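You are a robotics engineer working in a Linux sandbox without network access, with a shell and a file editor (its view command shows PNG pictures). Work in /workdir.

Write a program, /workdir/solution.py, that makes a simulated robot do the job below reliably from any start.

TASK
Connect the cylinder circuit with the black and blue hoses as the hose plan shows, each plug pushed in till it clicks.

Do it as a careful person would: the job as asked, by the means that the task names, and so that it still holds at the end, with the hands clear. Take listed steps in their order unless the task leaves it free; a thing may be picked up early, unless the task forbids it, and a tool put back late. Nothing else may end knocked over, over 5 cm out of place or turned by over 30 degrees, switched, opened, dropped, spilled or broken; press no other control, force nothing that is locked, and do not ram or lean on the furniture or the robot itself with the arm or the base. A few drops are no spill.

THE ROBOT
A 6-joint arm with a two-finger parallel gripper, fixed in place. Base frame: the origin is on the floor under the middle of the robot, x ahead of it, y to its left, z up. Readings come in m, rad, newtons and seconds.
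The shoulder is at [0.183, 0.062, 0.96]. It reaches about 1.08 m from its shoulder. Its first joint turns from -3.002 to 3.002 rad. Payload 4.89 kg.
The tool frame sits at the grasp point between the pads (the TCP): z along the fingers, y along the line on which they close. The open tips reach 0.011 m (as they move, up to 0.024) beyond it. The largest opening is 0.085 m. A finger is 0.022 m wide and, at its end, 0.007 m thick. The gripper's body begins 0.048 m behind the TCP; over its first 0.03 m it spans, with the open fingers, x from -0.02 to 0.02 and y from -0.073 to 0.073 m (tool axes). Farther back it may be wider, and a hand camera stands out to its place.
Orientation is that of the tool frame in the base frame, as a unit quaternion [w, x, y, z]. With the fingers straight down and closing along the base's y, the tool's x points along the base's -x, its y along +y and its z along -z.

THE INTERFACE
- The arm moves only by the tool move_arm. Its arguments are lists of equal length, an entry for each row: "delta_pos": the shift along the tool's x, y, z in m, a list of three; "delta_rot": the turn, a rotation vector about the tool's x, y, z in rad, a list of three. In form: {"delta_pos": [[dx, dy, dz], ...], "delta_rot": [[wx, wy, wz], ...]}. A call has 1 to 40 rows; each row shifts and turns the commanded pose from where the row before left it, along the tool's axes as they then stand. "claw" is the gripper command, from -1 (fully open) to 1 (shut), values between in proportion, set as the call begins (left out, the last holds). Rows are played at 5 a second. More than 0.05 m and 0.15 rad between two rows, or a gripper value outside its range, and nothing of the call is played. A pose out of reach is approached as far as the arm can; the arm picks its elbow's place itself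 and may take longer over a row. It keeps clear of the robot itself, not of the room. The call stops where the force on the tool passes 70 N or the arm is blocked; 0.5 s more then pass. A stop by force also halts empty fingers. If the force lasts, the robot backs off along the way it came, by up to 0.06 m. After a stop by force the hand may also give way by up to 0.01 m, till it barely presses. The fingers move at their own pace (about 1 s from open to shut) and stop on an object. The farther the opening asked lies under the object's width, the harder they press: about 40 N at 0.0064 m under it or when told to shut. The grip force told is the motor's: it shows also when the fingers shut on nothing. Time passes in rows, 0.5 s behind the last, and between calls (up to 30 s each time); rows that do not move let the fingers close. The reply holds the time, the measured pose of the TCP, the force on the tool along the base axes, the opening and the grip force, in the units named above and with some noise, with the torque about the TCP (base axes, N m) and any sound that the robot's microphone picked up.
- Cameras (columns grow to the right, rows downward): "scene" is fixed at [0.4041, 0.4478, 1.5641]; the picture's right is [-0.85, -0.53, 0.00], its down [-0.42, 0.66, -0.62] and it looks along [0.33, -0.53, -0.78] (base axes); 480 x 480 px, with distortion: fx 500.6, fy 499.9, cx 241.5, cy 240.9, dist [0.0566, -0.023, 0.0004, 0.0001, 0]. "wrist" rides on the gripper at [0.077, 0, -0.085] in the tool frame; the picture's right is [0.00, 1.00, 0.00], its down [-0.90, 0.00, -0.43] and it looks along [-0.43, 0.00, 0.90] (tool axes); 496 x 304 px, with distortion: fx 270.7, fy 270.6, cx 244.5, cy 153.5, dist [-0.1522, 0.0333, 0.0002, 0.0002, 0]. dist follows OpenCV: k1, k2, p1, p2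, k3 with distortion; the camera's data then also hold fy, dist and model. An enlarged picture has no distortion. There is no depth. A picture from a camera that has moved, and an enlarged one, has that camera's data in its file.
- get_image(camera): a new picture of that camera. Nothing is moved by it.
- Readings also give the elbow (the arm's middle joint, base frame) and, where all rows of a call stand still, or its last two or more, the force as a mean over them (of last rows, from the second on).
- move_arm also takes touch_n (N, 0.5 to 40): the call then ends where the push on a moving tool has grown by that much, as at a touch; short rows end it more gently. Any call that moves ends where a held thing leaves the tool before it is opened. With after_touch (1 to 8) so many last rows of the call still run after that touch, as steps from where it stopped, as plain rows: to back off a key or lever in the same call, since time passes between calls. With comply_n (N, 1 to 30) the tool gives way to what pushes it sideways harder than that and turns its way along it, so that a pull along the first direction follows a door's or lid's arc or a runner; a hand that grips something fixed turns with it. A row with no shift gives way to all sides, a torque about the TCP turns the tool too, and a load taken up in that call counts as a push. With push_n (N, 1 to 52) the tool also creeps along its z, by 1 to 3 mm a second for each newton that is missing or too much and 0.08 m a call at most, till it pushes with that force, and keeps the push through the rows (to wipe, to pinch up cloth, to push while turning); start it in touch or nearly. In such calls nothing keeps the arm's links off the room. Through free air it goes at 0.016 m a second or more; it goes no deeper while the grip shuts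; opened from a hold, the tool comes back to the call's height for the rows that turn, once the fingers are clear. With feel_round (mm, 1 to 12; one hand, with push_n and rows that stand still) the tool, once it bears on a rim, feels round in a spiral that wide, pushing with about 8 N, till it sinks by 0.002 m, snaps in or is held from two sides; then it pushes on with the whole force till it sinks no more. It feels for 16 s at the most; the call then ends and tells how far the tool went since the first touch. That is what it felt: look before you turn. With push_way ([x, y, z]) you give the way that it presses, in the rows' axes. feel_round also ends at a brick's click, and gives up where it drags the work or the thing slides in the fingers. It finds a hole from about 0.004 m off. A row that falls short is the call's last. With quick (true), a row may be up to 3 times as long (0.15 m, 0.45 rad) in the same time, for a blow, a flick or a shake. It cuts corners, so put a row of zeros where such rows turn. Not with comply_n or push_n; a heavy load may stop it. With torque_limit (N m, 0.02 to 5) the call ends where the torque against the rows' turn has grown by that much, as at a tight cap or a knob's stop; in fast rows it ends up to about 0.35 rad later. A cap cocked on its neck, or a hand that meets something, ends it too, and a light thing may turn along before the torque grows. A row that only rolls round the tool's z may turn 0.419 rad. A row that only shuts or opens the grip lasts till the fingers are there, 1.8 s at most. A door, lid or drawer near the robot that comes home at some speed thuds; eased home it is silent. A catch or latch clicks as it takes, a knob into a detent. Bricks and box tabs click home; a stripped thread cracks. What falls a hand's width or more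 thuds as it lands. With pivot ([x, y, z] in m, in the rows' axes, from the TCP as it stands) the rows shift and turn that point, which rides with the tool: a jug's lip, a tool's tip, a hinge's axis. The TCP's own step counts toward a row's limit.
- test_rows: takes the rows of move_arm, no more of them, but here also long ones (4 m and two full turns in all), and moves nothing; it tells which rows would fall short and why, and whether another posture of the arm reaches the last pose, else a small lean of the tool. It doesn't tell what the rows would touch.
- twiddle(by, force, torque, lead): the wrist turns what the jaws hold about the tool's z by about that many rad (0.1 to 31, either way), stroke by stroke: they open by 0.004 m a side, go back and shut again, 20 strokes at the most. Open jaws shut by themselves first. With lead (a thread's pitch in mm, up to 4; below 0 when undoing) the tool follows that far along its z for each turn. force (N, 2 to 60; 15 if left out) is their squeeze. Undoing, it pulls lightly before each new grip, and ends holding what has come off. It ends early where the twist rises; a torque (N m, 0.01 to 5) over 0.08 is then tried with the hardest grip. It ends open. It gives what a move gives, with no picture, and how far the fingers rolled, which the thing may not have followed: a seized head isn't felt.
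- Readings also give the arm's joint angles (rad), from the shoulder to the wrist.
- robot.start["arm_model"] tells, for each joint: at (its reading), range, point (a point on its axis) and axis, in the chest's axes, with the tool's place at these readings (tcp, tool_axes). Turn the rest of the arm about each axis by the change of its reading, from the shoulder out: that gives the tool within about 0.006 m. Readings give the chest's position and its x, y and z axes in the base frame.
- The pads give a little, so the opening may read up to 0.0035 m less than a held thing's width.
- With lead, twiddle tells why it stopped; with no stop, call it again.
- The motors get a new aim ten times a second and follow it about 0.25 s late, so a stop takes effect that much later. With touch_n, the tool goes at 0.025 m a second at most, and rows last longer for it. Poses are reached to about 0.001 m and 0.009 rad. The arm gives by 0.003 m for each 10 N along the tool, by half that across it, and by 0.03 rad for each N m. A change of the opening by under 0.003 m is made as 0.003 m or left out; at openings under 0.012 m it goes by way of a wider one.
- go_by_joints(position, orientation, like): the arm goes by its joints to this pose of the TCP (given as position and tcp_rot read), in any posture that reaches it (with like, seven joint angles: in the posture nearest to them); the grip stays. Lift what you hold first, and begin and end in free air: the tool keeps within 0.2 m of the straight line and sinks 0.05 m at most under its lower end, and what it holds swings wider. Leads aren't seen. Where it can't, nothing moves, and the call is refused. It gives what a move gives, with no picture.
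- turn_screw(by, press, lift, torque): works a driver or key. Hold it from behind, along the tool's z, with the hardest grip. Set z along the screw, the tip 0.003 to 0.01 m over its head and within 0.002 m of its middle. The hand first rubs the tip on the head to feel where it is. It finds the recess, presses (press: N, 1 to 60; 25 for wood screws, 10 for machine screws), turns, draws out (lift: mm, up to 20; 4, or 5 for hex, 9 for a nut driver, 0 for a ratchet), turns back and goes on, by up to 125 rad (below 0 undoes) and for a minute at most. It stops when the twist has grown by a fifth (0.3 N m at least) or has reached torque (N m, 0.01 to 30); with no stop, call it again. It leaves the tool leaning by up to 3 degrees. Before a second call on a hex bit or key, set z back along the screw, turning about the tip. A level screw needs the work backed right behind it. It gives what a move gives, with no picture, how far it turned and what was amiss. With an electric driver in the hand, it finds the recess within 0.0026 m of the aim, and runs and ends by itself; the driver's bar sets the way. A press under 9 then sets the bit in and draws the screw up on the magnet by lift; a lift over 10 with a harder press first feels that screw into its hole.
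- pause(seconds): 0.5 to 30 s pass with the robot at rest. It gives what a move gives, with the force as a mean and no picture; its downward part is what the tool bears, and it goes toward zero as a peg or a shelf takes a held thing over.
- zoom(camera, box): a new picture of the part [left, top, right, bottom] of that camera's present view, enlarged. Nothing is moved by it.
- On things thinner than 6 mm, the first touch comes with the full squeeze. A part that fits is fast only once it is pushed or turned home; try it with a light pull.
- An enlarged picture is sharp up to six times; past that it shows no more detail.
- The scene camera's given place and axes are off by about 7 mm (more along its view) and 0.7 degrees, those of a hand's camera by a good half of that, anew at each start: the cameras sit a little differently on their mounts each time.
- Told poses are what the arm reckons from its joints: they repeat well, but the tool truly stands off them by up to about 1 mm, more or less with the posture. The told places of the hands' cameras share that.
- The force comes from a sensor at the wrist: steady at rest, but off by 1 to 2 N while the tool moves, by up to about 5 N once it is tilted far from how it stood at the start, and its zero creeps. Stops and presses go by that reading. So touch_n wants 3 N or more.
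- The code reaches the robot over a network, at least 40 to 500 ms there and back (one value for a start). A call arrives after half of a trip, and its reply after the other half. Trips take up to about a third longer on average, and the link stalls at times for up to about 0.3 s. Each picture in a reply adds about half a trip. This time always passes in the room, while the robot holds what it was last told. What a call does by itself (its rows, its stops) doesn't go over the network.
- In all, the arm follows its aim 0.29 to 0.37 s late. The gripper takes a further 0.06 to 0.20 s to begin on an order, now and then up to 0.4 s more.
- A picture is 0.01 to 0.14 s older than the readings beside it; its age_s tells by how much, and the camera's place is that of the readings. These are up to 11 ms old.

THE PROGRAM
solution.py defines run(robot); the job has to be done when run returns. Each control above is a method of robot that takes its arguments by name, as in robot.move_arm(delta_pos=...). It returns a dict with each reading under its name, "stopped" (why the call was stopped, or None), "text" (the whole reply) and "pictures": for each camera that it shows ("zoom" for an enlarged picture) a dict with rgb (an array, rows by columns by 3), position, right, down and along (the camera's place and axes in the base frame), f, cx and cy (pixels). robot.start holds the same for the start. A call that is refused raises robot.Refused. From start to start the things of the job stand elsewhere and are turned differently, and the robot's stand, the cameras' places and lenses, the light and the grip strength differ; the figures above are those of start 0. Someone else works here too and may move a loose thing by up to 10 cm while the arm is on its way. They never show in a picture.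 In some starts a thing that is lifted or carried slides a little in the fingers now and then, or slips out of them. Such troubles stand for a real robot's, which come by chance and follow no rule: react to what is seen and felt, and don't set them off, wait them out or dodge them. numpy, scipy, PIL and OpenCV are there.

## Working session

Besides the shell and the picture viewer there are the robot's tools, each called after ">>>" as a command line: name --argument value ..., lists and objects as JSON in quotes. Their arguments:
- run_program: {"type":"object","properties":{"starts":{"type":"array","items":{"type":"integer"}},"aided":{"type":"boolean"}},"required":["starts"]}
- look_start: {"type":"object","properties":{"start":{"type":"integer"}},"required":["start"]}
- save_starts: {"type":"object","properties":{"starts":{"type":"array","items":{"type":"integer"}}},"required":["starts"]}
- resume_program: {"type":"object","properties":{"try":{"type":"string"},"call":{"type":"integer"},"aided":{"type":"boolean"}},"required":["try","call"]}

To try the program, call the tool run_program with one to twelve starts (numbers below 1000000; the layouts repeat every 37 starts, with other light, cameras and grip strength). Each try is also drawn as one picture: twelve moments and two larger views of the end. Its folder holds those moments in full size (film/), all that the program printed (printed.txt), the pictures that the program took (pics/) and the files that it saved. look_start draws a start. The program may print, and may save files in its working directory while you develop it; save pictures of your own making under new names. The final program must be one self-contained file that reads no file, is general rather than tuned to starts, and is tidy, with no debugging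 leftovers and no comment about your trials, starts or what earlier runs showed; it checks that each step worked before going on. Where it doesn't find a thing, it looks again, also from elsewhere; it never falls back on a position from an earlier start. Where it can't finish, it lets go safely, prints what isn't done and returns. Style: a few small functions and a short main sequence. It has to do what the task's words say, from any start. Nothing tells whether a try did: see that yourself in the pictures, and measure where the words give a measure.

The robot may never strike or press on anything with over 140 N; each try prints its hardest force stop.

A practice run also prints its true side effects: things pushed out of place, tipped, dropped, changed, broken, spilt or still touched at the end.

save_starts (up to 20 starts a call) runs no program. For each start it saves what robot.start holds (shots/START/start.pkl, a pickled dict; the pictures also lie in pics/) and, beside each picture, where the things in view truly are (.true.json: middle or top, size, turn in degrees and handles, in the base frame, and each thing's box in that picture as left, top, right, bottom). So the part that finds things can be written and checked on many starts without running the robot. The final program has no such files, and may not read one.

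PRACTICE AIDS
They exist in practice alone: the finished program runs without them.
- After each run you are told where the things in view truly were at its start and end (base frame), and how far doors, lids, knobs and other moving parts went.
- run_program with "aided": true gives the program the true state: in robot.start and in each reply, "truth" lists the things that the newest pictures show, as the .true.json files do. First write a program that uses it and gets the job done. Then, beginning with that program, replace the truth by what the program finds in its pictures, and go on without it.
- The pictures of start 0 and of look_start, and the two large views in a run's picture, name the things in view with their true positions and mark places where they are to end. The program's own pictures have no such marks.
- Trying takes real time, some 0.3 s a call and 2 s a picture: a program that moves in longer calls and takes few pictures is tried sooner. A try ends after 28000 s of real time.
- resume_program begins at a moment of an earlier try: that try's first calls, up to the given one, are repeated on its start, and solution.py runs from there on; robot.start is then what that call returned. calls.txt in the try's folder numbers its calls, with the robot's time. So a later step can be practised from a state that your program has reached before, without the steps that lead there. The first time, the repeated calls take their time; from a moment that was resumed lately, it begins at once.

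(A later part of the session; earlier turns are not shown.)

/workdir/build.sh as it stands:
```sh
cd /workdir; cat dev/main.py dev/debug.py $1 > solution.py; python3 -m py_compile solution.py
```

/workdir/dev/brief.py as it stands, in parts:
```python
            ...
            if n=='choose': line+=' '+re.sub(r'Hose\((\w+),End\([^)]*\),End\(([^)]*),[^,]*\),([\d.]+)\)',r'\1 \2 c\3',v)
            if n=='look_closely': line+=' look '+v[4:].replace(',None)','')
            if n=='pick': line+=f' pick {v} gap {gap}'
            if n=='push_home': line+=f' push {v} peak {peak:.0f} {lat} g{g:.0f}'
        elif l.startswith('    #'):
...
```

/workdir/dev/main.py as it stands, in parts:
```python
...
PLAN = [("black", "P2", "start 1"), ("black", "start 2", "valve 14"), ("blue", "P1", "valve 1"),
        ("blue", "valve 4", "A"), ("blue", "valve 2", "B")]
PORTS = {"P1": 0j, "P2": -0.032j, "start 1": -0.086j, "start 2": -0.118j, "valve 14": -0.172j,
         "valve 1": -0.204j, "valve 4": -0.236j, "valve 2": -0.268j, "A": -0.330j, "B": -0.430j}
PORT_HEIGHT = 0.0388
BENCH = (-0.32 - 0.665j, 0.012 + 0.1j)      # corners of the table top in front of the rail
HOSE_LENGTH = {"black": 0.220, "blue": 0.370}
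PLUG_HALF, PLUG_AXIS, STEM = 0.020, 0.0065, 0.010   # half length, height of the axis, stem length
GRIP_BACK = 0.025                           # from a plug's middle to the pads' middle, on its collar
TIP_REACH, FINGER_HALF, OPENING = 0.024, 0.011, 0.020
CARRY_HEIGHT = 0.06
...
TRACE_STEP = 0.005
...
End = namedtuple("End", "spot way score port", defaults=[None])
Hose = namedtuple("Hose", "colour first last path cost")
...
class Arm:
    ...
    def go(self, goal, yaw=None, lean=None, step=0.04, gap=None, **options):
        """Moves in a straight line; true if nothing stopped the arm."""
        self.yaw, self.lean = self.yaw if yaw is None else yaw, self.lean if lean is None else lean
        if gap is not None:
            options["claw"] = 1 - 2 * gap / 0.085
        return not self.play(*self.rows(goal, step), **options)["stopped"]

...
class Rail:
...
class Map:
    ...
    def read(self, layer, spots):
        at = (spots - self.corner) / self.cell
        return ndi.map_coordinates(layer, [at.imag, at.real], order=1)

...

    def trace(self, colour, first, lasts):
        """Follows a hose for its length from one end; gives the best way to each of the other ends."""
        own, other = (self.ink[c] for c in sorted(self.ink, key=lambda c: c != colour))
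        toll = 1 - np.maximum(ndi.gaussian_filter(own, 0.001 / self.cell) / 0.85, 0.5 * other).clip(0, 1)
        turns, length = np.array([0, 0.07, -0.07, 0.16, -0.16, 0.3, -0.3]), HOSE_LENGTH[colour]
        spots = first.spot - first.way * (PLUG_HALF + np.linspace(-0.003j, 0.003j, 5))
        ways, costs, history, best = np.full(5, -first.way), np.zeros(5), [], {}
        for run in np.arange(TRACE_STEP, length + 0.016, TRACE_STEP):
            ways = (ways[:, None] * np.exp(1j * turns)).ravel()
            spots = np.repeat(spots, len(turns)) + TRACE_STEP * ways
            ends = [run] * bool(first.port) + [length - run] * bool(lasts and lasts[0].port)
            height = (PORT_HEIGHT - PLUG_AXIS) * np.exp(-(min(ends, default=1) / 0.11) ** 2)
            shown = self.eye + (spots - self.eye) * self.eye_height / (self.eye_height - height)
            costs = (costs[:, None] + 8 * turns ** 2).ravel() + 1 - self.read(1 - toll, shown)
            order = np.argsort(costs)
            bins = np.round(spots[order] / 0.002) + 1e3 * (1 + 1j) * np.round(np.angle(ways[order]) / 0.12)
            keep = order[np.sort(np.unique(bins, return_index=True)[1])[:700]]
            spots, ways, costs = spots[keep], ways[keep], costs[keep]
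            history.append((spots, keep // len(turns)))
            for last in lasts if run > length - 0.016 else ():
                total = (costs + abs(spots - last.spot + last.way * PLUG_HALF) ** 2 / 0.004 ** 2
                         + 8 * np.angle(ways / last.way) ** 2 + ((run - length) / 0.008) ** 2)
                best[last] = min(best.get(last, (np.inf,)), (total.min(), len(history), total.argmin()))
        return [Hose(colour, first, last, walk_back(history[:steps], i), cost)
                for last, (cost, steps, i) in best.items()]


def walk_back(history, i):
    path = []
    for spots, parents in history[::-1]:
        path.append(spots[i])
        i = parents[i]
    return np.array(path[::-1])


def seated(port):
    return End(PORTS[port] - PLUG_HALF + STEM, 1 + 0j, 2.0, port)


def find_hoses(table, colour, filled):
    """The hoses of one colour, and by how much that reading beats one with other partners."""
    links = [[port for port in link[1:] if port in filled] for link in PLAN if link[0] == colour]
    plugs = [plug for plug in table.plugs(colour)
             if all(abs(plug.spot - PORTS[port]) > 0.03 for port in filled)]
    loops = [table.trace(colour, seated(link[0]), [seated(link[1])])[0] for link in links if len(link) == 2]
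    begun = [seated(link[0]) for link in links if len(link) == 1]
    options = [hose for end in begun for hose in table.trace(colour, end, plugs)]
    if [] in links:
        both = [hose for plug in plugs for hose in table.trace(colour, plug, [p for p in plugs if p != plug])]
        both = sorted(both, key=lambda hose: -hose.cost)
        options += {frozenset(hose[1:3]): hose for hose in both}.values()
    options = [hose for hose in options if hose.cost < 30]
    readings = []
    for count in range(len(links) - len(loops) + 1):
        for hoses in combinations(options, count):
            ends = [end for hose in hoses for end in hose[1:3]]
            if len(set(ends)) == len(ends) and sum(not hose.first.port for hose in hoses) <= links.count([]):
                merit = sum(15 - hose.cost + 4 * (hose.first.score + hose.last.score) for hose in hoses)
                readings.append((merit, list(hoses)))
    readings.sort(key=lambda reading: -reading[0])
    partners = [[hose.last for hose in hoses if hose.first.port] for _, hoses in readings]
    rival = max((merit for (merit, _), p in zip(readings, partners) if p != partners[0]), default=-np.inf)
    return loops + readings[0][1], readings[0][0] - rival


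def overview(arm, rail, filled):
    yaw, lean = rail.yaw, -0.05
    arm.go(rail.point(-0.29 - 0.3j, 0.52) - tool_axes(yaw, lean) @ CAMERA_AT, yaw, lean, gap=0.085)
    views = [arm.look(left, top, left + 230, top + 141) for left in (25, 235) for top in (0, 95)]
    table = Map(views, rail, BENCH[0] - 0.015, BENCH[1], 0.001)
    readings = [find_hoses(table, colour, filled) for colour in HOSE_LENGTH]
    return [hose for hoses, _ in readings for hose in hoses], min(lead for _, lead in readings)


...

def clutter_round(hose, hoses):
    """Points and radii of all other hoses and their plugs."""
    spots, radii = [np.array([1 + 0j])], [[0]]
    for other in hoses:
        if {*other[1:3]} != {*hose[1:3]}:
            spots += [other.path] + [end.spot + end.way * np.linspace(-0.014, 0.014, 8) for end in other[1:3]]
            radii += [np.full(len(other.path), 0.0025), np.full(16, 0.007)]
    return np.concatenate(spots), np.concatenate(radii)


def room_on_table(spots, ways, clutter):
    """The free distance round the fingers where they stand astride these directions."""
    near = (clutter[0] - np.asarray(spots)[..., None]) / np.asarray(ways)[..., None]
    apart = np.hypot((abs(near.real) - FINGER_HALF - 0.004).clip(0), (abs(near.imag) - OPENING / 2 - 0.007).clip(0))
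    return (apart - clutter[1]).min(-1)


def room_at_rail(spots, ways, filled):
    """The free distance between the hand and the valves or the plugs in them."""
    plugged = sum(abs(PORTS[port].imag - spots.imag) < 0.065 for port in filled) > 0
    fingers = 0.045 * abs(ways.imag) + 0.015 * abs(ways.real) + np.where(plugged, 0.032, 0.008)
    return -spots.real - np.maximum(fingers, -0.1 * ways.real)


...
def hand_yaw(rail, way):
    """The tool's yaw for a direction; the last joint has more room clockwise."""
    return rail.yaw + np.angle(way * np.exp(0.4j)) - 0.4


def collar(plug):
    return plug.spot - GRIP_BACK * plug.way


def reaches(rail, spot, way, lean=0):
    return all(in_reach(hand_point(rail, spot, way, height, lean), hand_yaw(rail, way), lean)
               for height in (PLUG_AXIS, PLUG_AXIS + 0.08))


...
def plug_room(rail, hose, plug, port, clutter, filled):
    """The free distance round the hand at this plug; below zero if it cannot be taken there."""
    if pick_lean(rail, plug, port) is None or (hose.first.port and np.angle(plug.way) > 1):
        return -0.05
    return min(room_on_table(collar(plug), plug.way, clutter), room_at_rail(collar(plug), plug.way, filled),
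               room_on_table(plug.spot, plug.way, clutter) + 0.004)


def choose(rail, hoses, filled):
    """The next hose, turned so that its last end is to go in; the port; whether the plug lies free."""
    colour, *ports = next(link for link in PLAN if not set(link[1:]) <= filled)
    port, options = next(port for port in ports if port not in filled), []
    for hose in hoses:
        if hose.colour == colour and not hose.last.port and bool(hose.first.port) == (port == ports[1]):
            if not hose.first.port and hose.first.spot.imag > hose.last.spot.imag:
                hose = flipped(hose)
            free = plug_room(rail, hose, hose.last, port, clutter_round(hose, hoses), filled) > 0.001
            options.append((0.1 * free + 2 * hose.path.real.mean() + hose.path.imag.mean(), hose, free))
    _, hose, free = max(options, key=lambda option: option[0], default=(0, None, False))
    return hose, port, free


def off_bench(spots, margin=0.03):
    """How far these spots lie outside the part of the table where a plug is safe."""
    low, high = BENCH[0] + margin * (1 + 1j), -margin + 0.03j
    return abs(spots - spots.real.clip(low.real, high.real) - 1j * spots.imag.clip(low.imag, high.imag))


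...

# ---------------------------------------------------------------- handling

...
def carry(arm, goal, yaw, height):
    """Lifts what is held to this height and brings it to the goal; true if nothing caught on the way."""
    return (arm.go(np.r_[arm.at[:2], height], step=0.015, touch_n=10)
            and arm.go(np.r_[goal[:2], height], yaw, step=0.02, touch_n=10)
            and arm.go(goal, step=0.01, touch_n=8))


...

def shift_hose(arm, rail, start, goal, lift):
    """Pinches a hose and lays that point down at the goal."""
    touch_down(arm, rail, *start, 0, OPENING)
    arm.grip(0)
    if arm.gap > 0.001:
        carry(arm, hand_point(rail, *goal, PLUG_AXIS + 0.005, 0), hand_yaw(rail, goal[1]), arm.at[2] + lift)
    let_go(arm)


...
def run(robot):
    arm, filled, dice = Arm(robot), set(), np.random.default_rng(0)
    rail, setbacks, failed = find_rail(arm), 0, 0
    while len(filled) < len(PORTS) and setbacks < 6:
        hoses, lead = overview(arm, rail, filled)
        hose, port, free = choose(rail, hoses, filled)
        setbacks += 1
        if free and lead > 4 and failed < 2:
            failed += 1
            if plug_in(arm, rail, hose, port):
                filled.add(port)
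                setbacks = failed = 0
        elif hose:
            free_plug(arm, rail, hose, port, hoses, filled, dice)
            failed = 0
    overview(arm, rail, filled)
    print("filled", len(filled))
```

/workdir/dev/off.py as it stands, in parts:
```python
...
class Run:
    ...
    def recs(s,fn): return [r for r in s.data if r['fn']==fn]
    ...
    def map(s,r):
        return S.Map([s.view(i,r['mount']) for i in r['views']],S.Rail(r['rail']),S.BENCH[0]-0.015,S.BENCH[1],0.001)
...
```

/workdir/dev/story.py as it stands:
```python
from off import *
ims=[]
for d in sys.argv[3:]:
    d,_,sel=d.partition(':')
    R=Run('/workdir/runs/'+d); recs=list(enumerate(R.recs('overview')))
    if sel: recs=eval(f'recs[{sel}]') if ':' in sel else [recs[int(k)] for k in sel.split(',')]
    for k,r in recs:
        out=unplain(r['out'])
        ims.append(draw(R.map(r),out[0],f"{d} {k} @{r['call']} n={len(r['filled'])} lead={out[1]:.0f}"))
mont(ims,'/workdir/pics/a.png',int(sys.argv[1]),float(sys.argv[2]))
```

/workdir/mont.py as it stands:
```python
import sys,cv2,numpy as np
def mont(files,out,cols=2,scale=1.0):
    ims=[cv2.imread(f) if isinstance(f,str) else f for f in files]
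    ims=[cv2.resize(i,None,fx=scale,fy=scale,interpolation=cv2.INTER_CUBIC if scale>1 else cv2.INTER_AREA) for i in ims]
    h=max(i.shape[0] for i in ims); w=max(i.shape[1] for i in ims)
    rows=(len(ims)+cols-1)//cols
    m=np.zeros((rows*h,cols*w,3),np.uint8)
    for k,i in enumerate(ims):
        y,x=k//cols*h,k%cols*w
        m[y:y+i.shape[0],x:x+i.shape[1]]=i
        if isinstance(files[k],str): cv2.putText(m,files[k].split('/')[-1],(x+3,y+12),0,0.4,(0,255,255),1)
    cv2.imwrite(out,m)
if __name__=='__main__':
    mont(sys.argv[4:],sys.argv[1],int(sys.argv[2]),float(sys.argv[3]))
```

View /workdir/pics/a.png

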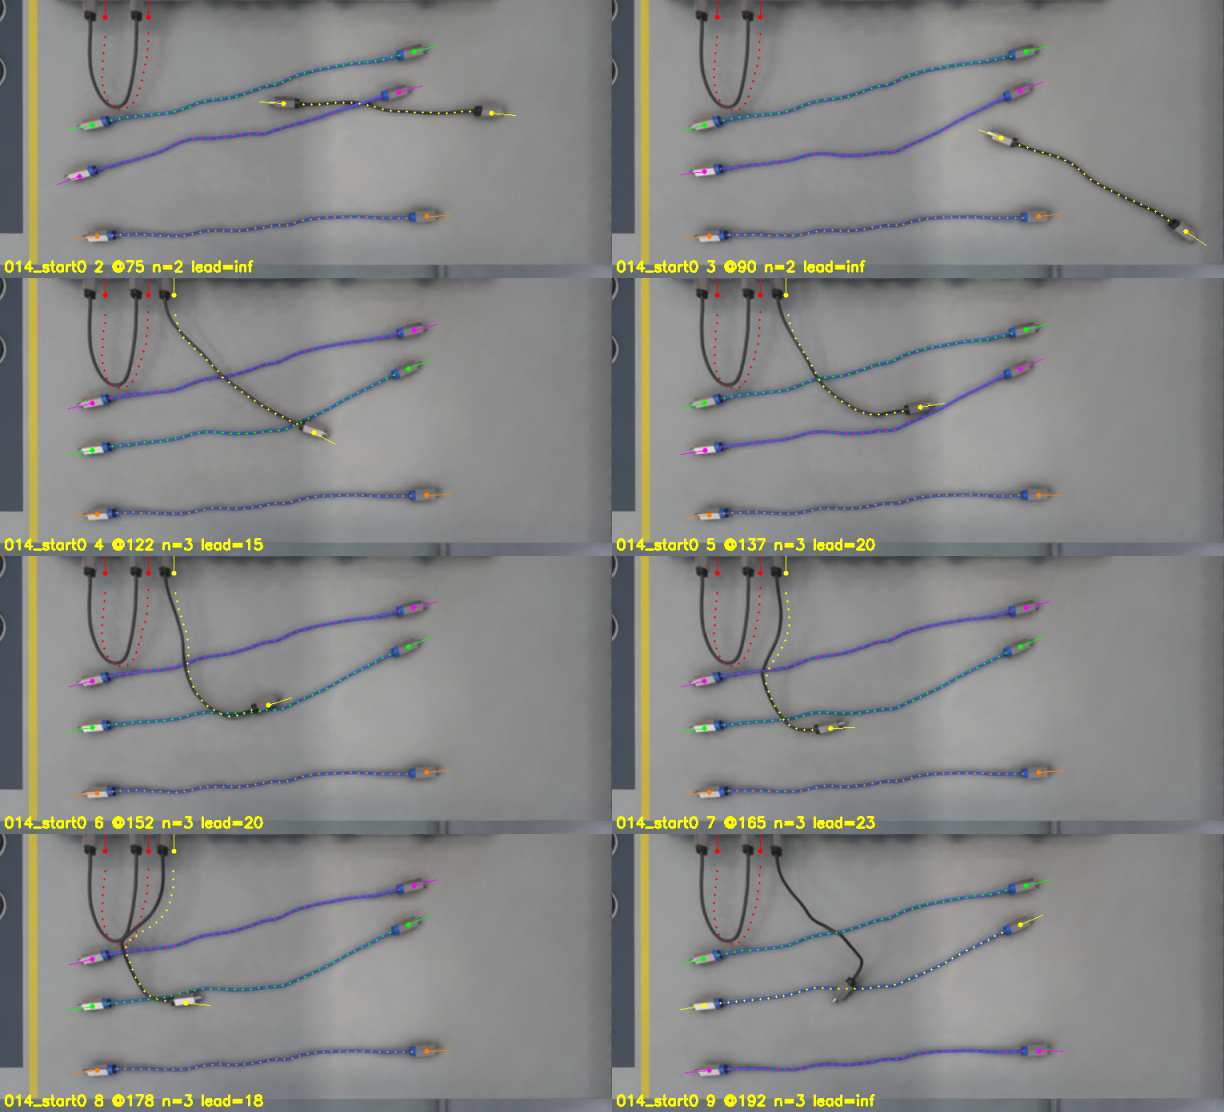

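```bash
cd /workdir; python3 - <<'E'
s=open('dev/main.py').read()
def rep(a,b):
    global s
    assert s.count(a)==1,(s.count(a),a)
    s=s.replace(a,b)
def between(a,b,new):
    global s
    i=s.index(a); j=s.index(b,i); s=s[:i]+new+s[j:]
between('    def trace(','def walk_back','''    def trace(self, colour, first, lasts):
        """Follows a hose for its length from one end; gives the best way to each of the other ends.

        None among these stands for wherever the hose itself leads.
        """
        own, other = (self.ink[c] for c in sorted(self.ink, key=lambda c: c != colour))
        hose = np.maximum(ndi.gaussian_filter(own, 0.001 / self.cell) / 0.85, 0.5 * other).clip(0, 1)
        turns, length = np.array([0, 0.07, -0.07, 0.16, -0.16, 0.3, -0.3]), HOSE_LENGTH[colour]
        spots = first.spot - first.way * (PLUG_HALF + np.linspace(-0.003j, 0.003j, 5))
        ways, costs, history, best = np.full(5, -first.way), np.zeros(5), [], {}
        for run in np.arange(TRACE_STEP, length + 0.016, TRACE_STEP):
            ways = (ways[:, None] * np.exp(1j * turns)).ravel()
            spots = np.repeat(spots, len(turns)) + TRACE_STEP * ways
            to_port = min(run if first.port else 1, length - run if lasts[0] and lasts[0].port else 1)
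            height = (PORT_HEIGHT - PLUG_AXIS) * np.exp(-(to_port / 0.11) ** 2)
            shown = self.eye + (spots - self.eye) * self.eye_height / (self.eye_height - height)
            costs = (costs[:, None] + 8 * turns ** 2).ravel() + 1 - self.read(hose, shown)
            order = np.argsort(costs)
            bins = np.round(spots[order] / 0.002) + 1e3 * (1 + 1j) * np.round(np.angle(ways[order]) / 0.12)
            keep = order[np.sort(np.unique(bins, return_index=True)[1])[:700]]
            spots, ways, costs = spots[keep], ways[keep], costs[keep]
            history.append((spots, keep // len(turns)))
            for key in lasts if run > length - 0.016 else ():
                last = key or End(spots[0] + ways[0] * PLUG_HALF, ways[0], 0.0)
                total = (costs + abs(spots - last.spot + last.way * PLUG_HALF) ** 2 / 0.004 ** 2
                         + 8 * np.angle(ways / last.way) ** 2 + ((run - length) / 0.008) ** 2)
                if key not in best or total.min() < best[key].cost:
                    best[key] = Hose(colour, first, last, walk_back(history, total.argmin()), total.min())
        return list(best.values())


''')
between('def find_hoses','def overview','''def find_hoses(table, colour, filled):
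    """The hoses of one colour, and by how much that reading beats one with other partners."""
    links = [[port for port in link[1:] if port in filled] for link in PLAN if link[0] == colour]
    plugs = [plug for plug in table.plugs(colour)
             if all(abs(plug.spot - PORTS[port]) > 0.03 for port in filled)]
    loops = [table.trace(colour, seated(link[0]), [seated(link[1])])[0] for link in links if len(link) == 2]
    firsts = [seated(link[0]) for link in links if len(link) == 1] + (plugs if [] in links else [])
    options = [hose for first in firsts for hose in table.trace(colour, first, [None] + plugs) if hose.cost < 30]
    options = {frozenset(hose[1:3]): hose for hose in sorted(options, key=lambda hose: -hose.cost)}.values()
    readings = []
    for count in range(len(links) - len(loops) + 1):
        for hoses in combinations(options, count):
            ends = [end for hose in hoses for end in hose[1:3]]
            if (sum(not hose.first.port for hose in hoses) <= links.count([])
                    and all(abs(a.spot - b.spot) > 0.011 for a, b in combinations(ends, 2))):
                merit = sum(15 - hose.cost for hose in hoses) + 4 * sum(end.score for end in ends)
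                partner = next((hose.last for hose in hoses if hose.first.port), End(0j, 1, 0))
                readings.append((merit, partner, list(hoses)))
    merit, partner, hoses = max(readings, key=lambda reading: reading[0])
    rivals = [other for other, end, _ in readings if abs(end.spot - partner.spot) > 0.02 or
              (end.score and end != partner)]
    return loops + hoses, merit - max(rivals, default=-np.inf)


''')
between('def clutter_round','def room_at_rail','''def clutter_round(hose, hoses):
    """Points and radii of all other hoses and their plugs; loops count as thick, as they stand up."""
    spots, radii = [[1 + 0j]], [[PLUG_AXIS]]
    for other in hoses:
        if {*other[1:3]} != {*hose[1:3]}:
            spots += [other.path] + [end.spot + end.way * np.linspace(-0.014, 0.014, 8) for end in other[1:3]]
            radii += [np.full(len(other.path), PLUG_AXIS if other.last.port else HOSE_RADIUS), np.full(16, PLUG_AXIS)]
    return np.concatenate(spots), np.concatenate(radii)


def room_on_table(spots, ways, clutter):
    """The free distance round the fingers where they stand astride these directions."""
    near = (clutter[0] - np.asarray(spots)[..., None]) / np.asarray(ways)[..., None]
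    apart = np.hypot((abs(near.real) - FINGER_HALF - 0.003).clip(0), (abs(near.imag) - OPENING / 2 - 0.007).clip(0))
    return (apart - clutter[1]).min(-1)


''')
rep("HOSE_LENGTH = {","HOSE_RADIUS, HOSE_LENGTH = 0.0025, {")
rep("0.024, 0.011, 0.020","0.024, 0.011, 0.021")
rep('''    return min(room_on_table(collar(plug), plug.way, clutter), room_at_rail(collar(plug), plug.way, filled),
               room_on_table(plug.spot, plug.way, clutter) + 0.004)
''','''    crossed = abs(plug.spot + plug.way * np.linspace(-0.015, 0.005, 5)[:, None] - clutter[0]).min() - 0.006
    return min(room_on_table(collar(plug), plug.way, clutter), room_at_rail(collar(plug), plug.way, filled), crossed)
''')
rep("free = plug_room(rail, hose, hose.last, port, clutter_round(hose, hoses), filled) > 0.001",
    "free = hose.last.score and plug_room(rail, hose, hose.last, port, clutter_round(hose, hoses), filled) > 0")
between('def off_bench','# ---------------------------------------------------------------- handling','''def off_bench(spots):
    """How far these spots lie outside the part of the table where a plug is safe."""
    low, high = BENCH[0] + 0.04 + 0.06j, -0.03 + 0.02j
    return abs(spots - spots.real.clip(low.real, high.real) - 1j * spots.imag.clip(low.imag, high.imag))


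def direction(step):
    return np.exp(1j * np.angle(step))


def other_places(hose, spot, behind, dice, count=400):
    """Random places and directions for the point this far along a hose, and where its plugs would end."""
    ahead = abs(hose.last.spot - spot)
    if hose.first.port:
        swing = dice.uniform(-0.1, 1.4, count)
        bend = swing * dice.uniform(1.2, 2.2, count)
        goals = hose.path[0] - 0.93 * behind * np.sinc(bend / 2 / np.pi) * np.exp(1j * swing)
        ways = -np.exp(1j * bend)
    else:
        goals = spot + dice.uniform(0.02, 0.25, count) * np.exp(2j * np.pi * dice.random(count))
        ways = direction(goals - hose.first.spot if behind > ahead else hose.last.spot - goals)
    tails = goals if hose.first.port else goals - (behind + PLUG_HALF) * ways
    carried, left = np.exp(-(ahead / 0.08) ** 2), hose.last.spot - goals
    plug_ways = direction(carried * ways + (1 - carried) * direction(left))
    plugs = goals + plug_ways * (carried * ahead + (1 - carried) * abs(left).clip(0, ahead))
    return zip(goals, ways, map(End, plugs, plug_ways, np.zeros(count)), tails)


def place_to_pinch(rail, hose, clutter, filled, dice):
    """A free point on the last plug or near it: its run along the hose, spot, direction, hand's sense."""
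    line = np.r_[hose.path, hose.last.spot + hose.last.way * np.array([-0.016, -0.011, -0.006, -0.001])]
    ways = direction(ndi.gaussian_filter1d(line, 1.5, order=1, mode="nearest"))
    senses, runs = np.where(ways.real < -0.4, -1, 1), TRACE_STEP * np.arange(len(line))
    usable = room_at_rail(line, senses * ways, filled) > 0
    usable &= [reaches(rail, *pose) for pose in zip(line, senses * ways)] & (runs > (0.08 if hose.first.port else 0.015))
    solid = clutter[0][clutter[1] > HOSE_RADIUS], PLUG_AXIS
    merit = (runs + dice.uniform(0, 0.02, len(line)) - 0.4 * (room_on_table(line, ways, solid) < 0.002)
             - np.where(runs < runs[-2], 0.3, 0.04) * (room_on_table(line, ways, clutter) < 0.001))
    if usable.any():
        best = np.argmax(np.where(usable, merit, -np.inf))
        return runs[best], line[best], ways[best], senses[best]


def plan_shift(rail, hose, port, clutter, filled, dice):
    """Where to pinch a hose and where to lay it so that its last plug comes free; None if nowhere."""
    pinch = place_to_pinch(rail, hose, clutter, filled, dice)
    if not pinch:
        return None
    behind, spot, way, sense = pinch
    start, options = (spot, sense * way), []
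    for goal_spot, goal_way, plug, tail in other_places(hose, spot, behind, dice):
        goal = goal_spot, sense * goal_way
        turn = abs(hand_yaw(rail, goal[1]) - hand_yaw(rail, start[1]))
        if turn < 2.4 and reaches(rail, *goal) and room_at_rail(*goal, filled) > 0:
            merit = (min(plug_room(rail, hose, plug, port, clutter, filled), 0.03)
                     + min(room_on_table(*goal, clutter), 0.005) - off_bench(np.array([goal_spot, plug.spot, tail])).sum()
                     - 0.08 * abs(goal_spot - spot) - 0.005 * turn)
            options.append((merit, goal))
    return (start, max(options, key=lambda option: option[0])[1]) if options else None


''')
rep("def shift_hose(arm, rail, start, goal, lift):","def shift_hose(arm, rail, start, goal):")
rep("arm.at[2] + lift)","arm.at[2] + 0.045)")
rep('''step=0.015, touch_n=10)
            and arm.go(np.r_[goal[:2], height], yaw, step=0.02, touch_n=10)
            and arm.go(goal, step=0.01, touch_n=8))''','''step=0.015, touch_n=6)
            and arm.go(np.r_[goal[:2], height], yaw, step=0.02, touch_n=6)
            and arm.go(goal, step=0.01, touch_n=6))''')
rep("setbacks < 6","setbacks < 8")
open('dev/main.py','w').write(s)
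E
sh build.sh; cd dev; python3 - <<'E'
from off import *
import time
R=Run('../runs/014_start0'); ims=[]
for rec in R.recs('overview')[2:10]:
    rail=S.Rail(rec['rail']); M=R.map(rec); t=time.time()
    rd=[S.find_hoses(M,c,rec['filled']) for c in ('black','blue')]; H=rd[0][0]+rd[1][0]
    h,port,free=S.choose(rail,H,rec['filled'])
    sh=S.plan_shift(rail,h,port,S.clutter_round(h,H),rec['filled'],np.random.default_rng(0))
    print(port,free,[round(r[1],1) for r in rd],round(h.cost,1),round(h.last.score,1),np.round(sh,3).ravel(),round(time.time()-t,1))
E
```

```text
start 2 False [np.float64(inf), np.float64(inf)] 5.0 2.1 [-0.118-0.256j  0.042+0.999j -0.198-0.273j -0.269+0.963j] 1.3
start 2 True [np.float64(inf), np.float64(inf)] 1.1 2.1 [-0.162-0.388j  0.348+0.938j -0.179-0.365j  0.363+0.932j] 1.3
valve 14 False [np.float64(15.1), np.float64(inf)] 14.4 1.6 [-0.181-0.292j  0.468+0.884j -0.125-0.29j  -0.163+0.987j] 1.0
valve 14 False [np.float64(20.4), np.float64(inf)] 10.2 1.9 [-0.15 -0.285j  0.186-0.983j -0.121-0.282j  0.475-0.88j ] 1.1
valve 14 False [np.float64(20.4), np.float64(inf)] 10.0 1.8 [-0.177-0.23j   0.3  -0.954j -0.127-0.271j  0.399-0.917j] 1.3
valve 14 False [np.float64(22.6), np.float64(inf)] 7.7 1.8 [-0.204-0.173j  0.064-0.998j -0.246-0.17j  -0.922-0.388j] 1.1
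valve 14 False [np.float64(4.0), np.float64(inf)] 10.4 1.4 [-0.2  -0.132j -0.102-0.995j -0.244-0.17j  -0.87 -0.493j] 1.1
valve 14 0.0 [np.float64(12.1), np.float64(inf)] 10.9 0.0 [-0.21 -0.18j   0.771-0.637j -0.24 -0.158j  0.973+0.229j] 1.2
```

>>> run_program --starts '[0,28,5,32]' --aided true

```text
start 0: the program ran to its end; ended at 340 s after 197 calls; force stops 0; side effects: none; picture: runs/015_start0/film.png
truly, at the start (base frame, m): black hose middle [0.818, 0.057, 0.743]; black hose plug middle [0.805, 0.186, 0.746], turned -177.0 degrees; black hose plug middle [0.831, -0.072, 0.746], turned -176.0 degrees; black hose middle [0.745, -0.174, 0.743]; black hose plug middle [0.751, -0.045, 0.746], turned 179.0 degrees; black hose plug middle [0.74, -0.304, 0.746], turned 176.0 degrees; blue hose middle [0.769, -0.007, 0.743]; blue hose plug middle [0.725, 0.193, 0.746], turned -172.0 degrees; blue hose plug middle [0.814, -0.207, 0.746], turned -173.0 degrees; blue hose middle [0.713, 0.011, 0.743]; blue hose plug middle [0.663, 0.209, 0.746], turned -171.0 degrees; blue hose plug middle [0.764, -0.187, 0.747], turned -74.0 degrees; blue hose middle [0.597, -0.018, 0.743]; blue hose plug middle [0.585, 0.186, 0.746], turned 178.0 degrees; blue hose plug middle [0.609, -0.222, 0.746], turned 178.0 degrees
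truly, at the end (base frame, m): black hose middle [0.787, 0.155, 0.769]; black hose plug middle [0.859, 0.178, 0.778], turned 87.0 degrees; black hose plug middle [0.859, 0.124, 0.778], turned -109.0 degrees; black hose middle [0.726, -0.208, 0.745]; black hose plug middle [0.646, -0.162, 0.747], turned 55.0 degrees; black hose plug middle [0.745, -0.318, 0.746], turned -179.0 degrees; blue hose middle [0.769, -0.007, 0.743]; blue hose plug middle [0.725, 0.193, 0.746], turned -172.0 degrees; blue hose plug middle [0.814, -0.207, 0.746], turned -173.0 degrees; blue hose middle [0.699, -0.013, 0.743]; blue hose plug middle [0.666, 0.189, 0.746], turned 175.0 degrees; blue hose plug middle [0.755, -0.209, 0.747], turned -69.0 degrees; blue hose middle [0.597, -0.018, 0.743]; blue hose plug middle [0.585, 0.186, 0.746], turned 178.0 degrees; blue hose plug middle [0.609, -0.222, 0.746], turned 178.0 degrees
filled 2

start 28: the program ran to its end; ended at 707 s after 412 calls; force stops 0; side effects: none; picture: runs/015_start28/film.png
truly, at the start (base frame, m): black hose middle [0.899, -0.061, 0.743]; black hose plug middle [0.892, 0.068, 0.746], turned -179.0 degrees; black hose plug middle [0.906, -0.191, 0.746], turned -179.0 degrees; black hose middle [0.857, -0.355, 0.743]; black hose plug middle [0.852, -0.225, 0.746], turned -180.0 degrees; black hose plug middle [0.863, -0.484, 0.746], turned -180.0 degrees; blue hose middle [0.753, -0.285, 0.743]; blue hose plug middle [0.778, -0.082, 0.746], turned 168.0 degrees; blue hose plug middle [0.727, -0.488, 0.746], turned 168.0 degrees; blue hose middle [0.665, -0.114, 0.743]; blue hose plug middle [0.634, 0.088, 0.746], turned -177.0 degrees; blue hose plug middle [0.696, -0.317, 0.746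], turned -177.0 degrees; blue hose middle [0.649, -0.278, 0.743]; blue hose plug middle [0.636, -0.073, 0.746], turned 179.0 degrees; blue hose plug middle [0.661, -0.482, 0.746], turned 178.0 degrees; coil spring middle [0.683, 0.26, 0.748], turned 50.0 degrees
truly, at the end (base frame, m): black hose middle [0.837, 0.001, 0.768]; black hose plug middle [0.909, 0.028, 0.778], turned -29.0 degrees; black hose plug middle [0.909, -0.027, 0.778], turned 95.0 degrees; black hose middle [0.837, -0.093, 0.769]; black hose plug middle [0.909, -0.059, 0.778], turned -81.0 degrees; black hose plug middle [0.908, -0.113, 0.778], turned -107.0 degrees; blue hose middle [0.803, -0.216, 0.758]; blue hose plug middle [0.908, -0.176, 0.778], turned -161.0 degrees; blue hose plug middle [0.909, -0.271, 0.778], turned -176.0 degrees; blue hose middle [0.812, -0.048, 0.758]; blue hose plug middle [0.909, 0.06, 0.778], turned -18.0 degrees; blue hose plug middle [0.908, -0.145, 0.778], turned -69.0 degrees; blue hose middle [0.806, -0.285, 0.761]; blue hose plug middle [0.909, -0.208, 0.778], turned -91.0 degrees; blue hose plug middle [0.908, -0.371, 0.778], turned 146.0 degrees
filled 10

start 5: the program ran to its end; ended at 917 s after 485 calls; force stops 0; side effects: none; picture: runs/015_start5/film.png
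truly, at the start (base frame, m): black hose middle [0.869, -0.137, 0.743]; black hose plug middle [0.892, -0.009, 0.746], turned 160.0 degrees; black hose plug middle [0.846, -0.265, 0.746], turned 159.0 degrees; black hose middle [0.878, -0.266, 0.743]; black hose plug middle [0.907, -0.14, 0.746], turned 164.0 degrees; black hose plug middle [0.861, -0.394, 0.746], turned 175.0 degrees; blue hose middle [0.844, -0.122, 0.743]; blue hose plug middle [0.859, 0.082, 0.746], turned 171.0 degrees; blue hose plug middle [0.829, -0.326, 0.746], turned 171.0 degrees; blue hose middle [0.688, -0.108, 0.743]; blue hose plug middle [0.674, 0.096, 0.746], turned 178.0 degrees; blue hose plug middle [0.701, -0.312, 0.746], turned 178.0 degrees; blue hose middle [0.662, -0.189, 0.743]; blue hose plug middle [0.641, 0.015, 0.746], turned -179.0 degrees; blue hose plug middle [0.683, -0.393, 0.746], turned -179.0 degrees
truly, at the end (base frame, m): black hose middle [0.838, -0.087, 0.766]; black hose plug middle [0.909, -0.058, 0.778], turned -89.0 degrees; black hose plug middle [0.908, -0.112, 0.778], turned -90.0 degrees; black hose middle [0.838, -0.006, 0.764]; black hose plug middle [0.909, 0.028, 0.778], turned 88.0 degrees; black hose plug middle [0.909, -0.026, 0.778], turned -152.0 degrees; blue hose middle [0.812, -0.039, 0.758]; blue hose plug middle [0.908, 0.06, 0.778], turned -84.0 degrees; blue hose plug middle [0.908, -0.144, 0.778], turned 86.0 degrees; blue hose middle [0.802, -0.227, 0.759]; blue hose plug middle [0.909, -0.176, 0.778], turned 44.0 degrees; blue hose plug middle [0.908, -0.27, 0.778], turned 152.0 degrees; blue hose middle [0.806, -0.283, 0.761]; blue hose plug middle [0.909, -0.208, 0.778], turned 91.0 degrees; blue hose plug middle [0.908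, -0.37, 0.778], turned -88.0 degrees
filled 10

start 32: the program ran to its end; ended at 388 s after 236 calls; force stops 0; side effects: none; picture: runs/015_start32/film.png
truly, at the start (base frame, m): black hose middle [0.805, -0.163, 0.743]; black hose plug middle [0.772, -0.038, 0.746], turned -161.0 degrees; black hose plug middle [0.814, -0.291, 0.746], turned 175.0 degrees; black hose middle [0.87, -0.322, 0.743]; black hose plug middle [0.854, -0.194, 0.746], turned -174.0 degrees; black hose plug middle [0.889, -0.45, 0.746], turned -171.0 degrees; blue hose middle [0.886, -0.138, 0.743]; blue hose plug middle [0.848, 0.063, 0.746], turned 179.0 degrees; blue hose plug middle [0.923, -0.338, 0.746], turned -180.0 degrees; blue hose middle [0.727, -0.286, 0.743]; blue hose plug middle [0.724, -0.082, 0.746], turned 170.0 degrees; blue hose plug middle [0.753, -0.489, 0.746], turned -177.0 degrees; blue hose middle [0.679, -0.136, 0.743]; blue hose plug middle [0.717, 0.065, 0.746], turned 163.0 degrees; blue hose plug middle [0.642, -0.337, 0.746], turned 163.0 degrees
truly, at the end (base frame, m): black hose middle [0.837, 0.008, 0.771]; black hose plug middle [0.908, 0.027, 0.778], turned -22.0 degrees; black hose plug middle [0.909, -0.026, 0.778], turned -89.0 degrees; black hose middle [0.836, -0.091, 0.77]; black hose plug middle [0.908, -0.058, 0.778], turned -12.0 degrees; black hose plug middle [0.908, -0.112, 0.778], turned -75.0 degrees; blue hose middle [0.808, -0.017, 0.743]; blue hose plug middle [0.791, 0.184, 0.746], turned 160.0 degrees; blue hose plug middle [0.861, -0.214, 0.746], turned -164.0 degrees; blue hose middle [0.727, -0.286, 0.743]; blue hose plug middle [0.724, -0.082, 0.746], turned 170.0 degrees; blue hose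 plug middle [0.753, -0.489, 0.746], turned -177.0 degrees; blue hose middle [0.679, -0.136, 0.743]; blue hose plug middle [0.717, 0.065, 0.746], turned 163.0 degrees; blue hose plug middle [0.642, -0.337, 0.746], turned 163.0 degrees
filled 4
```

```bash
cd /workdir; sed -i "s/if n=='look_closely': line+=' look '+v\[4:\].replace(',None)','')/if n=='look_closely': line+=' L'+(v.split(',')[2] if ',' in v else '-')/; s/line+=f' pick {v} gap {gap}'/line+=' pick' if v!='None' else f' NOPICK gap {gap}'/; s/line+=f' push {v} peak {peak:.0f} {lat} g{g:.0f}'/line+=(' ok' if v=='True' else ' MISS')+f' {peak:.0f}{lat} g{g:.0f}'/" dev/brief.py; python3 dev/brief.py $(ls runs | tail -4)
```

```text
== 015_start0
Rail(0.8690+0.2087j,0.7384,-0.0015)
@11 lead=inf] [black -63.0-23.0j,92deg,2.12 c2.4, P2, True] L2.12 pick ok 18(0,2) g40
@43 lead=24.9 [black -61.8-221.3j,-63deg,1.91 c5.7, start 1, True] L2.11 pick ok 20(1,2) g40
@76 lead=inf] [black -117.3-254.2j,87deg,2.06 c5.1, start 2, False] SHIFT_HOSE
@91 lead=inf] [black -198.8-270.2j,122deg,1.71 c8.3, start 2, False] SHIFT_HOSE
@106 lead=inf] [black -223.3-307.0j,141deg,1.92 c7.9, start 2, False] SHIFT_HOSE
@121 lead=inf] [black -221.1-335.8j,144deg,2.01 c10.1, start 2, False] SHIFT_HOSE
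@136 lead=inf] [black -222.7-350.9j,150deg,1.96 c10.9, start 2, False] SHIFT_HOSE
@151 lead=inf] [black -215.3-357.1j,149deg,1.95 c11.3, start 2, False] SHIFT_HOSE
@166 lead=inf] [black -232.6-376.3j,160deg,1.92 c12.0, start 2, False] SHIFT_HOSE
@177 lead=inf] [black -232.6-377.6j,164deg,1.86 c12.3, start 2, False] SHIFT_HOSE
@192 lead=inf]
== 015_start28
Rail(0.9182+0.0610j,0.7391,0.0030)
@11 lead=inf] [black -24.9+9.2j,86deg,2.15 c6.6, P2, False] RAKE
@23 lead=inf] [black -85.8+5.0j,68deg,2.06 c2.5, P2, True] L2.13 pick MISS 12(-1,2) g36
@53 lead=inf] [black -84.6+10.1j,67deg,1.97 c2.6, P2, True] L2.12 pick ok 20(-2,1) g36
@86 lead=5.88 [black -42.0-221.2j,-64deg,1.90 c5.6, start 1, False] SHIFT_HOSE
@101 lead=24.0 [black -72.3-209.2j,-61deg,1.82 c6.3, start 1, True] L2.07 pick ok 20(-1,2) g35
@134 lead=inf] [black -66.0-284.0j,90deg,1.90 c1.5, start 2, True] L1.95 pick ok 19(-2,2) g36
@167 lead=22.3 [black -107.5-310.9j,-81deg,1.85 c8.0, valve 14, True] L2.08 pick ok 20(-0,2) g36
@200 lead=inf] [blue -287.2+30.8j,103deg,2.22 c5.3, P1, True] L2.29 pick ok 19(-2,2) g36
@233 lead=13.1 [blue -220.5-314.5j,-111deg,1.87 c17.3, valve 1, True] L2.21 pick ok 18(-1,2) g36
@265 lead=inf] [blue -139.6-140.4j,81deg,2.24 c6.9, valve 4, False] SHIFT_HOSE
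@280 lead=inf] [blue -227.5-148.6j,103deg,2.19 c6.4, valve 4, True] L2.31 pick ok 18(-1,3) g36
@312 lead=26.6 [blue -192.0-545.0j,-90deg,2.18 c5.0, A, True] L2.15 pick ok 19(-0,1) g36
@344 lead=inf] [blue -283.3-131.6j,96deg,2.19 c3.9, valve 2, True] L2.29 pick ok 19(-1,1) g24
@376 lead=24.7 [blue -259.6-537.5j,-97deg,2.13 c6.8, B, True] L2.10 pick ok 18(0,0) g36
@407 lead=inf]
== 015_start32
Rail(0.9189+0.0601j,0.7397,-0.0000)
@11 lead=inf] [black -147.0-97.3j,111deg,1.73 c1.7, P2, True] L2.11 pick ok 17(-1,2) g43
@43 lead=22.4 [black -127.0-218.0j,-90deg,1.90 c8.1, start 1, True] L2.07 pick ok 18(-0,2) g43
@75 lead=inf] [black -66.3-253.5j,101deg,1.85 c1.5, start 2, True] L1.95 pick ok 16(-0,3) g43
@106 lead=22.1 [black -93.2-312.1j,-75deg,1.96 c8.7, valve 14, True] L2.07 pick ok 18(0,2) g43
@138 lead=inf] [blue -69.0+6.0j,90deg,2.08 c13.0, P1, False] RAKE
@150 lead=inf] [blue -71.0+4.4j,81deg,2.01 c15.7, P1, False] SHIFT_HOSE
@165 lead=inf] [blue -132.7+116.4j,83deg,0.00 c10.4, P1, 0.0000] SHIFT_HOSE
@176 lead=inf] [blue -131.6+116.5j,81deg,0.00 c10.4, P1, 0.0000] SHIFT_HOSE
@187 lead=inf] [blue -134.3+116.9j,84deg,0.00 c9.6, P1, 0.0000] SHIFT_HOSE
@198 lead=inf] [blue -133.8+116.8j,84deg,0.00 c9.9, P1, 0.0000] SHIFT_HOSE
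@209 lead=inf] [blue -131.6+116.7j,82deg,0.00 c9.4, P1, 0.0000] SHIFT_HOSE [STOP shift_hose:  in row 1: the held thing left the tool; the ]
@220 lead=inf] [blue -129.9+117.1j,82deg,0.00 c9.8, P1, 0.0000] SHIFT_HOSE
@231 lead=inf]
== 015_start5
Rail(0.9178+0.0605j,0.7377,0.0013)
@11 lead=inf] [black -26.3-68.7j,79deg,2.17 c2.4, P2, False] SHIFT_HOSE
@23 lead=inf] [black -25.3-68.7j,77deg,2.16 c2.7, P2, False] SHIFT_HOSE
@38 lead=inf] [black -11.3-200.0j,72deg,2.05 c2.7, P2, False] SHIFT_HOSE
@53 lead=inf] [black -58.2-316.6j,72deg,1.98 c2.3, P2, True] L2.10 pick ok 18(-0,2) g31
@86 lead=4.98 [black -144.0-227.3j,-104deg,1.83 c6.7, start 1, False] SHIFT_HOSE
@101 lead=23.7 [black -193.0-158.5j,-104deg,1.80 c6.5, start 1, True] L2.03 pick ok 20(-0,1) g31
@134 lead=inf] [black -55.9-191.8j,-30deg,1.77 c7.6, start 2, False] SHIFT_HOSE
@149 lead=inf] [black -112.1-148.0j,68deg,2.09 c11.3, start 2, True] L2.13 pick ok 19(-2,2) g31
@182 lead=13.7 [black -82.1-275.0j,-54deg,0.00 c9.3, valve 14, 0.0000] SHIFT_HOSE
@197 lead=14.2 [black -158.0-265.8j,-99deg,0.00 c8.7, valve 14, 0.0000] SHIFT_HOSE
@212 lead=14.3 [black -170.4-262.3j,-111deg,0.00 c8.7, valve 14, 0.0000] SHIFT_HOSE
@223 lead=20.4 [black -154.5-257.0j,-91deg,1.66 c9.2, valve 14, True] L2.18 pick ok 19(-1,2) g31
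@256 lead=inf] [blue -48.8+100.9j,79deg,1.93 c12.7, P1, False] SHIFT_HOSE
@271 lead=inf] [blue -182.8+1.9j,124deg,2.01 c17.3, P1, True] L2.24 pick ok 19(-1,1) g31
@304 lead=16.7 [blue -115.0-317.7j,-82deg,1.97 c14.1, valve 1, True] L2.22 pick ok 17(0,2) g31
@336 lead=inf] [blue -245.8+38.4j,97deg,2.25 c7.0, valve 4, True] L2.25 pick ok 19(-1,2) g31
@369 lead=7.33 [blue -210.7-408.6j,-67deg,2.03 c11.8, A, False] SHIFT_HOSE
@384 lead=21.3 [blue -163.9-513.0j,-69deg,2.13 c10.1, A, True] L2.12 pick ok 17(1,2) g30
@416 lead=inf] [blue -278.8-45.2j,97deg,2.21 c5.1, valve 2, True] L2.13 pick ok 18(0,1) g30
@448 lead=21.6 [blue -231.2-469.3j,-64deg,2.10 c9.7, B, True] L2.16 pick ok 17(1,2) g31
@480 lead=inf]
```

```bash
cd /workdir; (cd dev; python3 story.py 3 0.62 015_start0:2:7 015_start32:4:8 015_start5:0:3); grep -h "^< plan_shift" runs/015_start0/log.txt runs/015_start32/log.txt | cut -c1-150
```

```text
< plan_shift [[-0.1173-0.2552j, 0.0510+0.9987j], [-0.1975-0.2727j, -0.2675+0.9635j]]
< plan_shift [[-0.1983-0.2711j, 0.5239-0.8518j], [-0.2187-0.3138j, 0.4112-0.9115j]]
< plan_shift [[-0.2225-0.3076j, 0.7816-0.6238j], [-0.2130-0.3440j, 0.4410-0.8975j]]
< plan_shift [[-0.2122-0.3423j, 0.7905-0.6124j], [-0.2028-0.3652j, 0.4422-0.8969j]]
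< plan_shift [[-0.2089-0.3589j, 0.8375-0.5464j], [-0.1924-0.3706j, 0.3952-0.9186j]]
< plan_shift [[-0.2059-0.3627j, 0.8495-0.5276j], [-0.2133-0.3840j, 0.5246-0.8514j]]
< plan_shift [[-0.2316-0.3767j, 0.9397-0.3420j], [-0.2120-0.3929j, 0.5459-0.8378j]]
< plan_shift [[-0.2268-0.3792j, 0.9621-0.2727j], [-0.2074-0.3842j, 0.5016-0.8651j]]
< plan_shift None
< plan_shift [[-0.1030-0.1005j, 0.2588+0.9659j], [-0.1381+0.0184j, -0.3055+0.9522j]]
< plan_shift [[-0.1328+0.1154j, 0.1286+0.9917j], [-0.2769+0.0070j, -0.6153+0.7883j]]
< plan_shift [[-0.1318+0.1155j, 0.1504+0.9886j], [-0.2678+0.0168j, -0.5878+0.8090j]]
< plan_shift [[-0.1344+0.1159j, 0.0988+0.9951j], [-0.2785+0.0033j, -0.6235+0.7818j]]
< plan_shift [[-0.1339+0.1158j, 0.1087+0.9941j], [-0.2797+0.0191j, -0.6047+0.7965j]]
< plan_shift [[-0.1317+0.1157j, 0.1424+0.9898j], [-0.1677+0.0216j, -0.3512+0.9363j]]
< plan_shift [[-0.1301+0.1161j, 0.1454+0.9894j], [-0.2784+0.0092j, -0.6154+0.7883j]]
```

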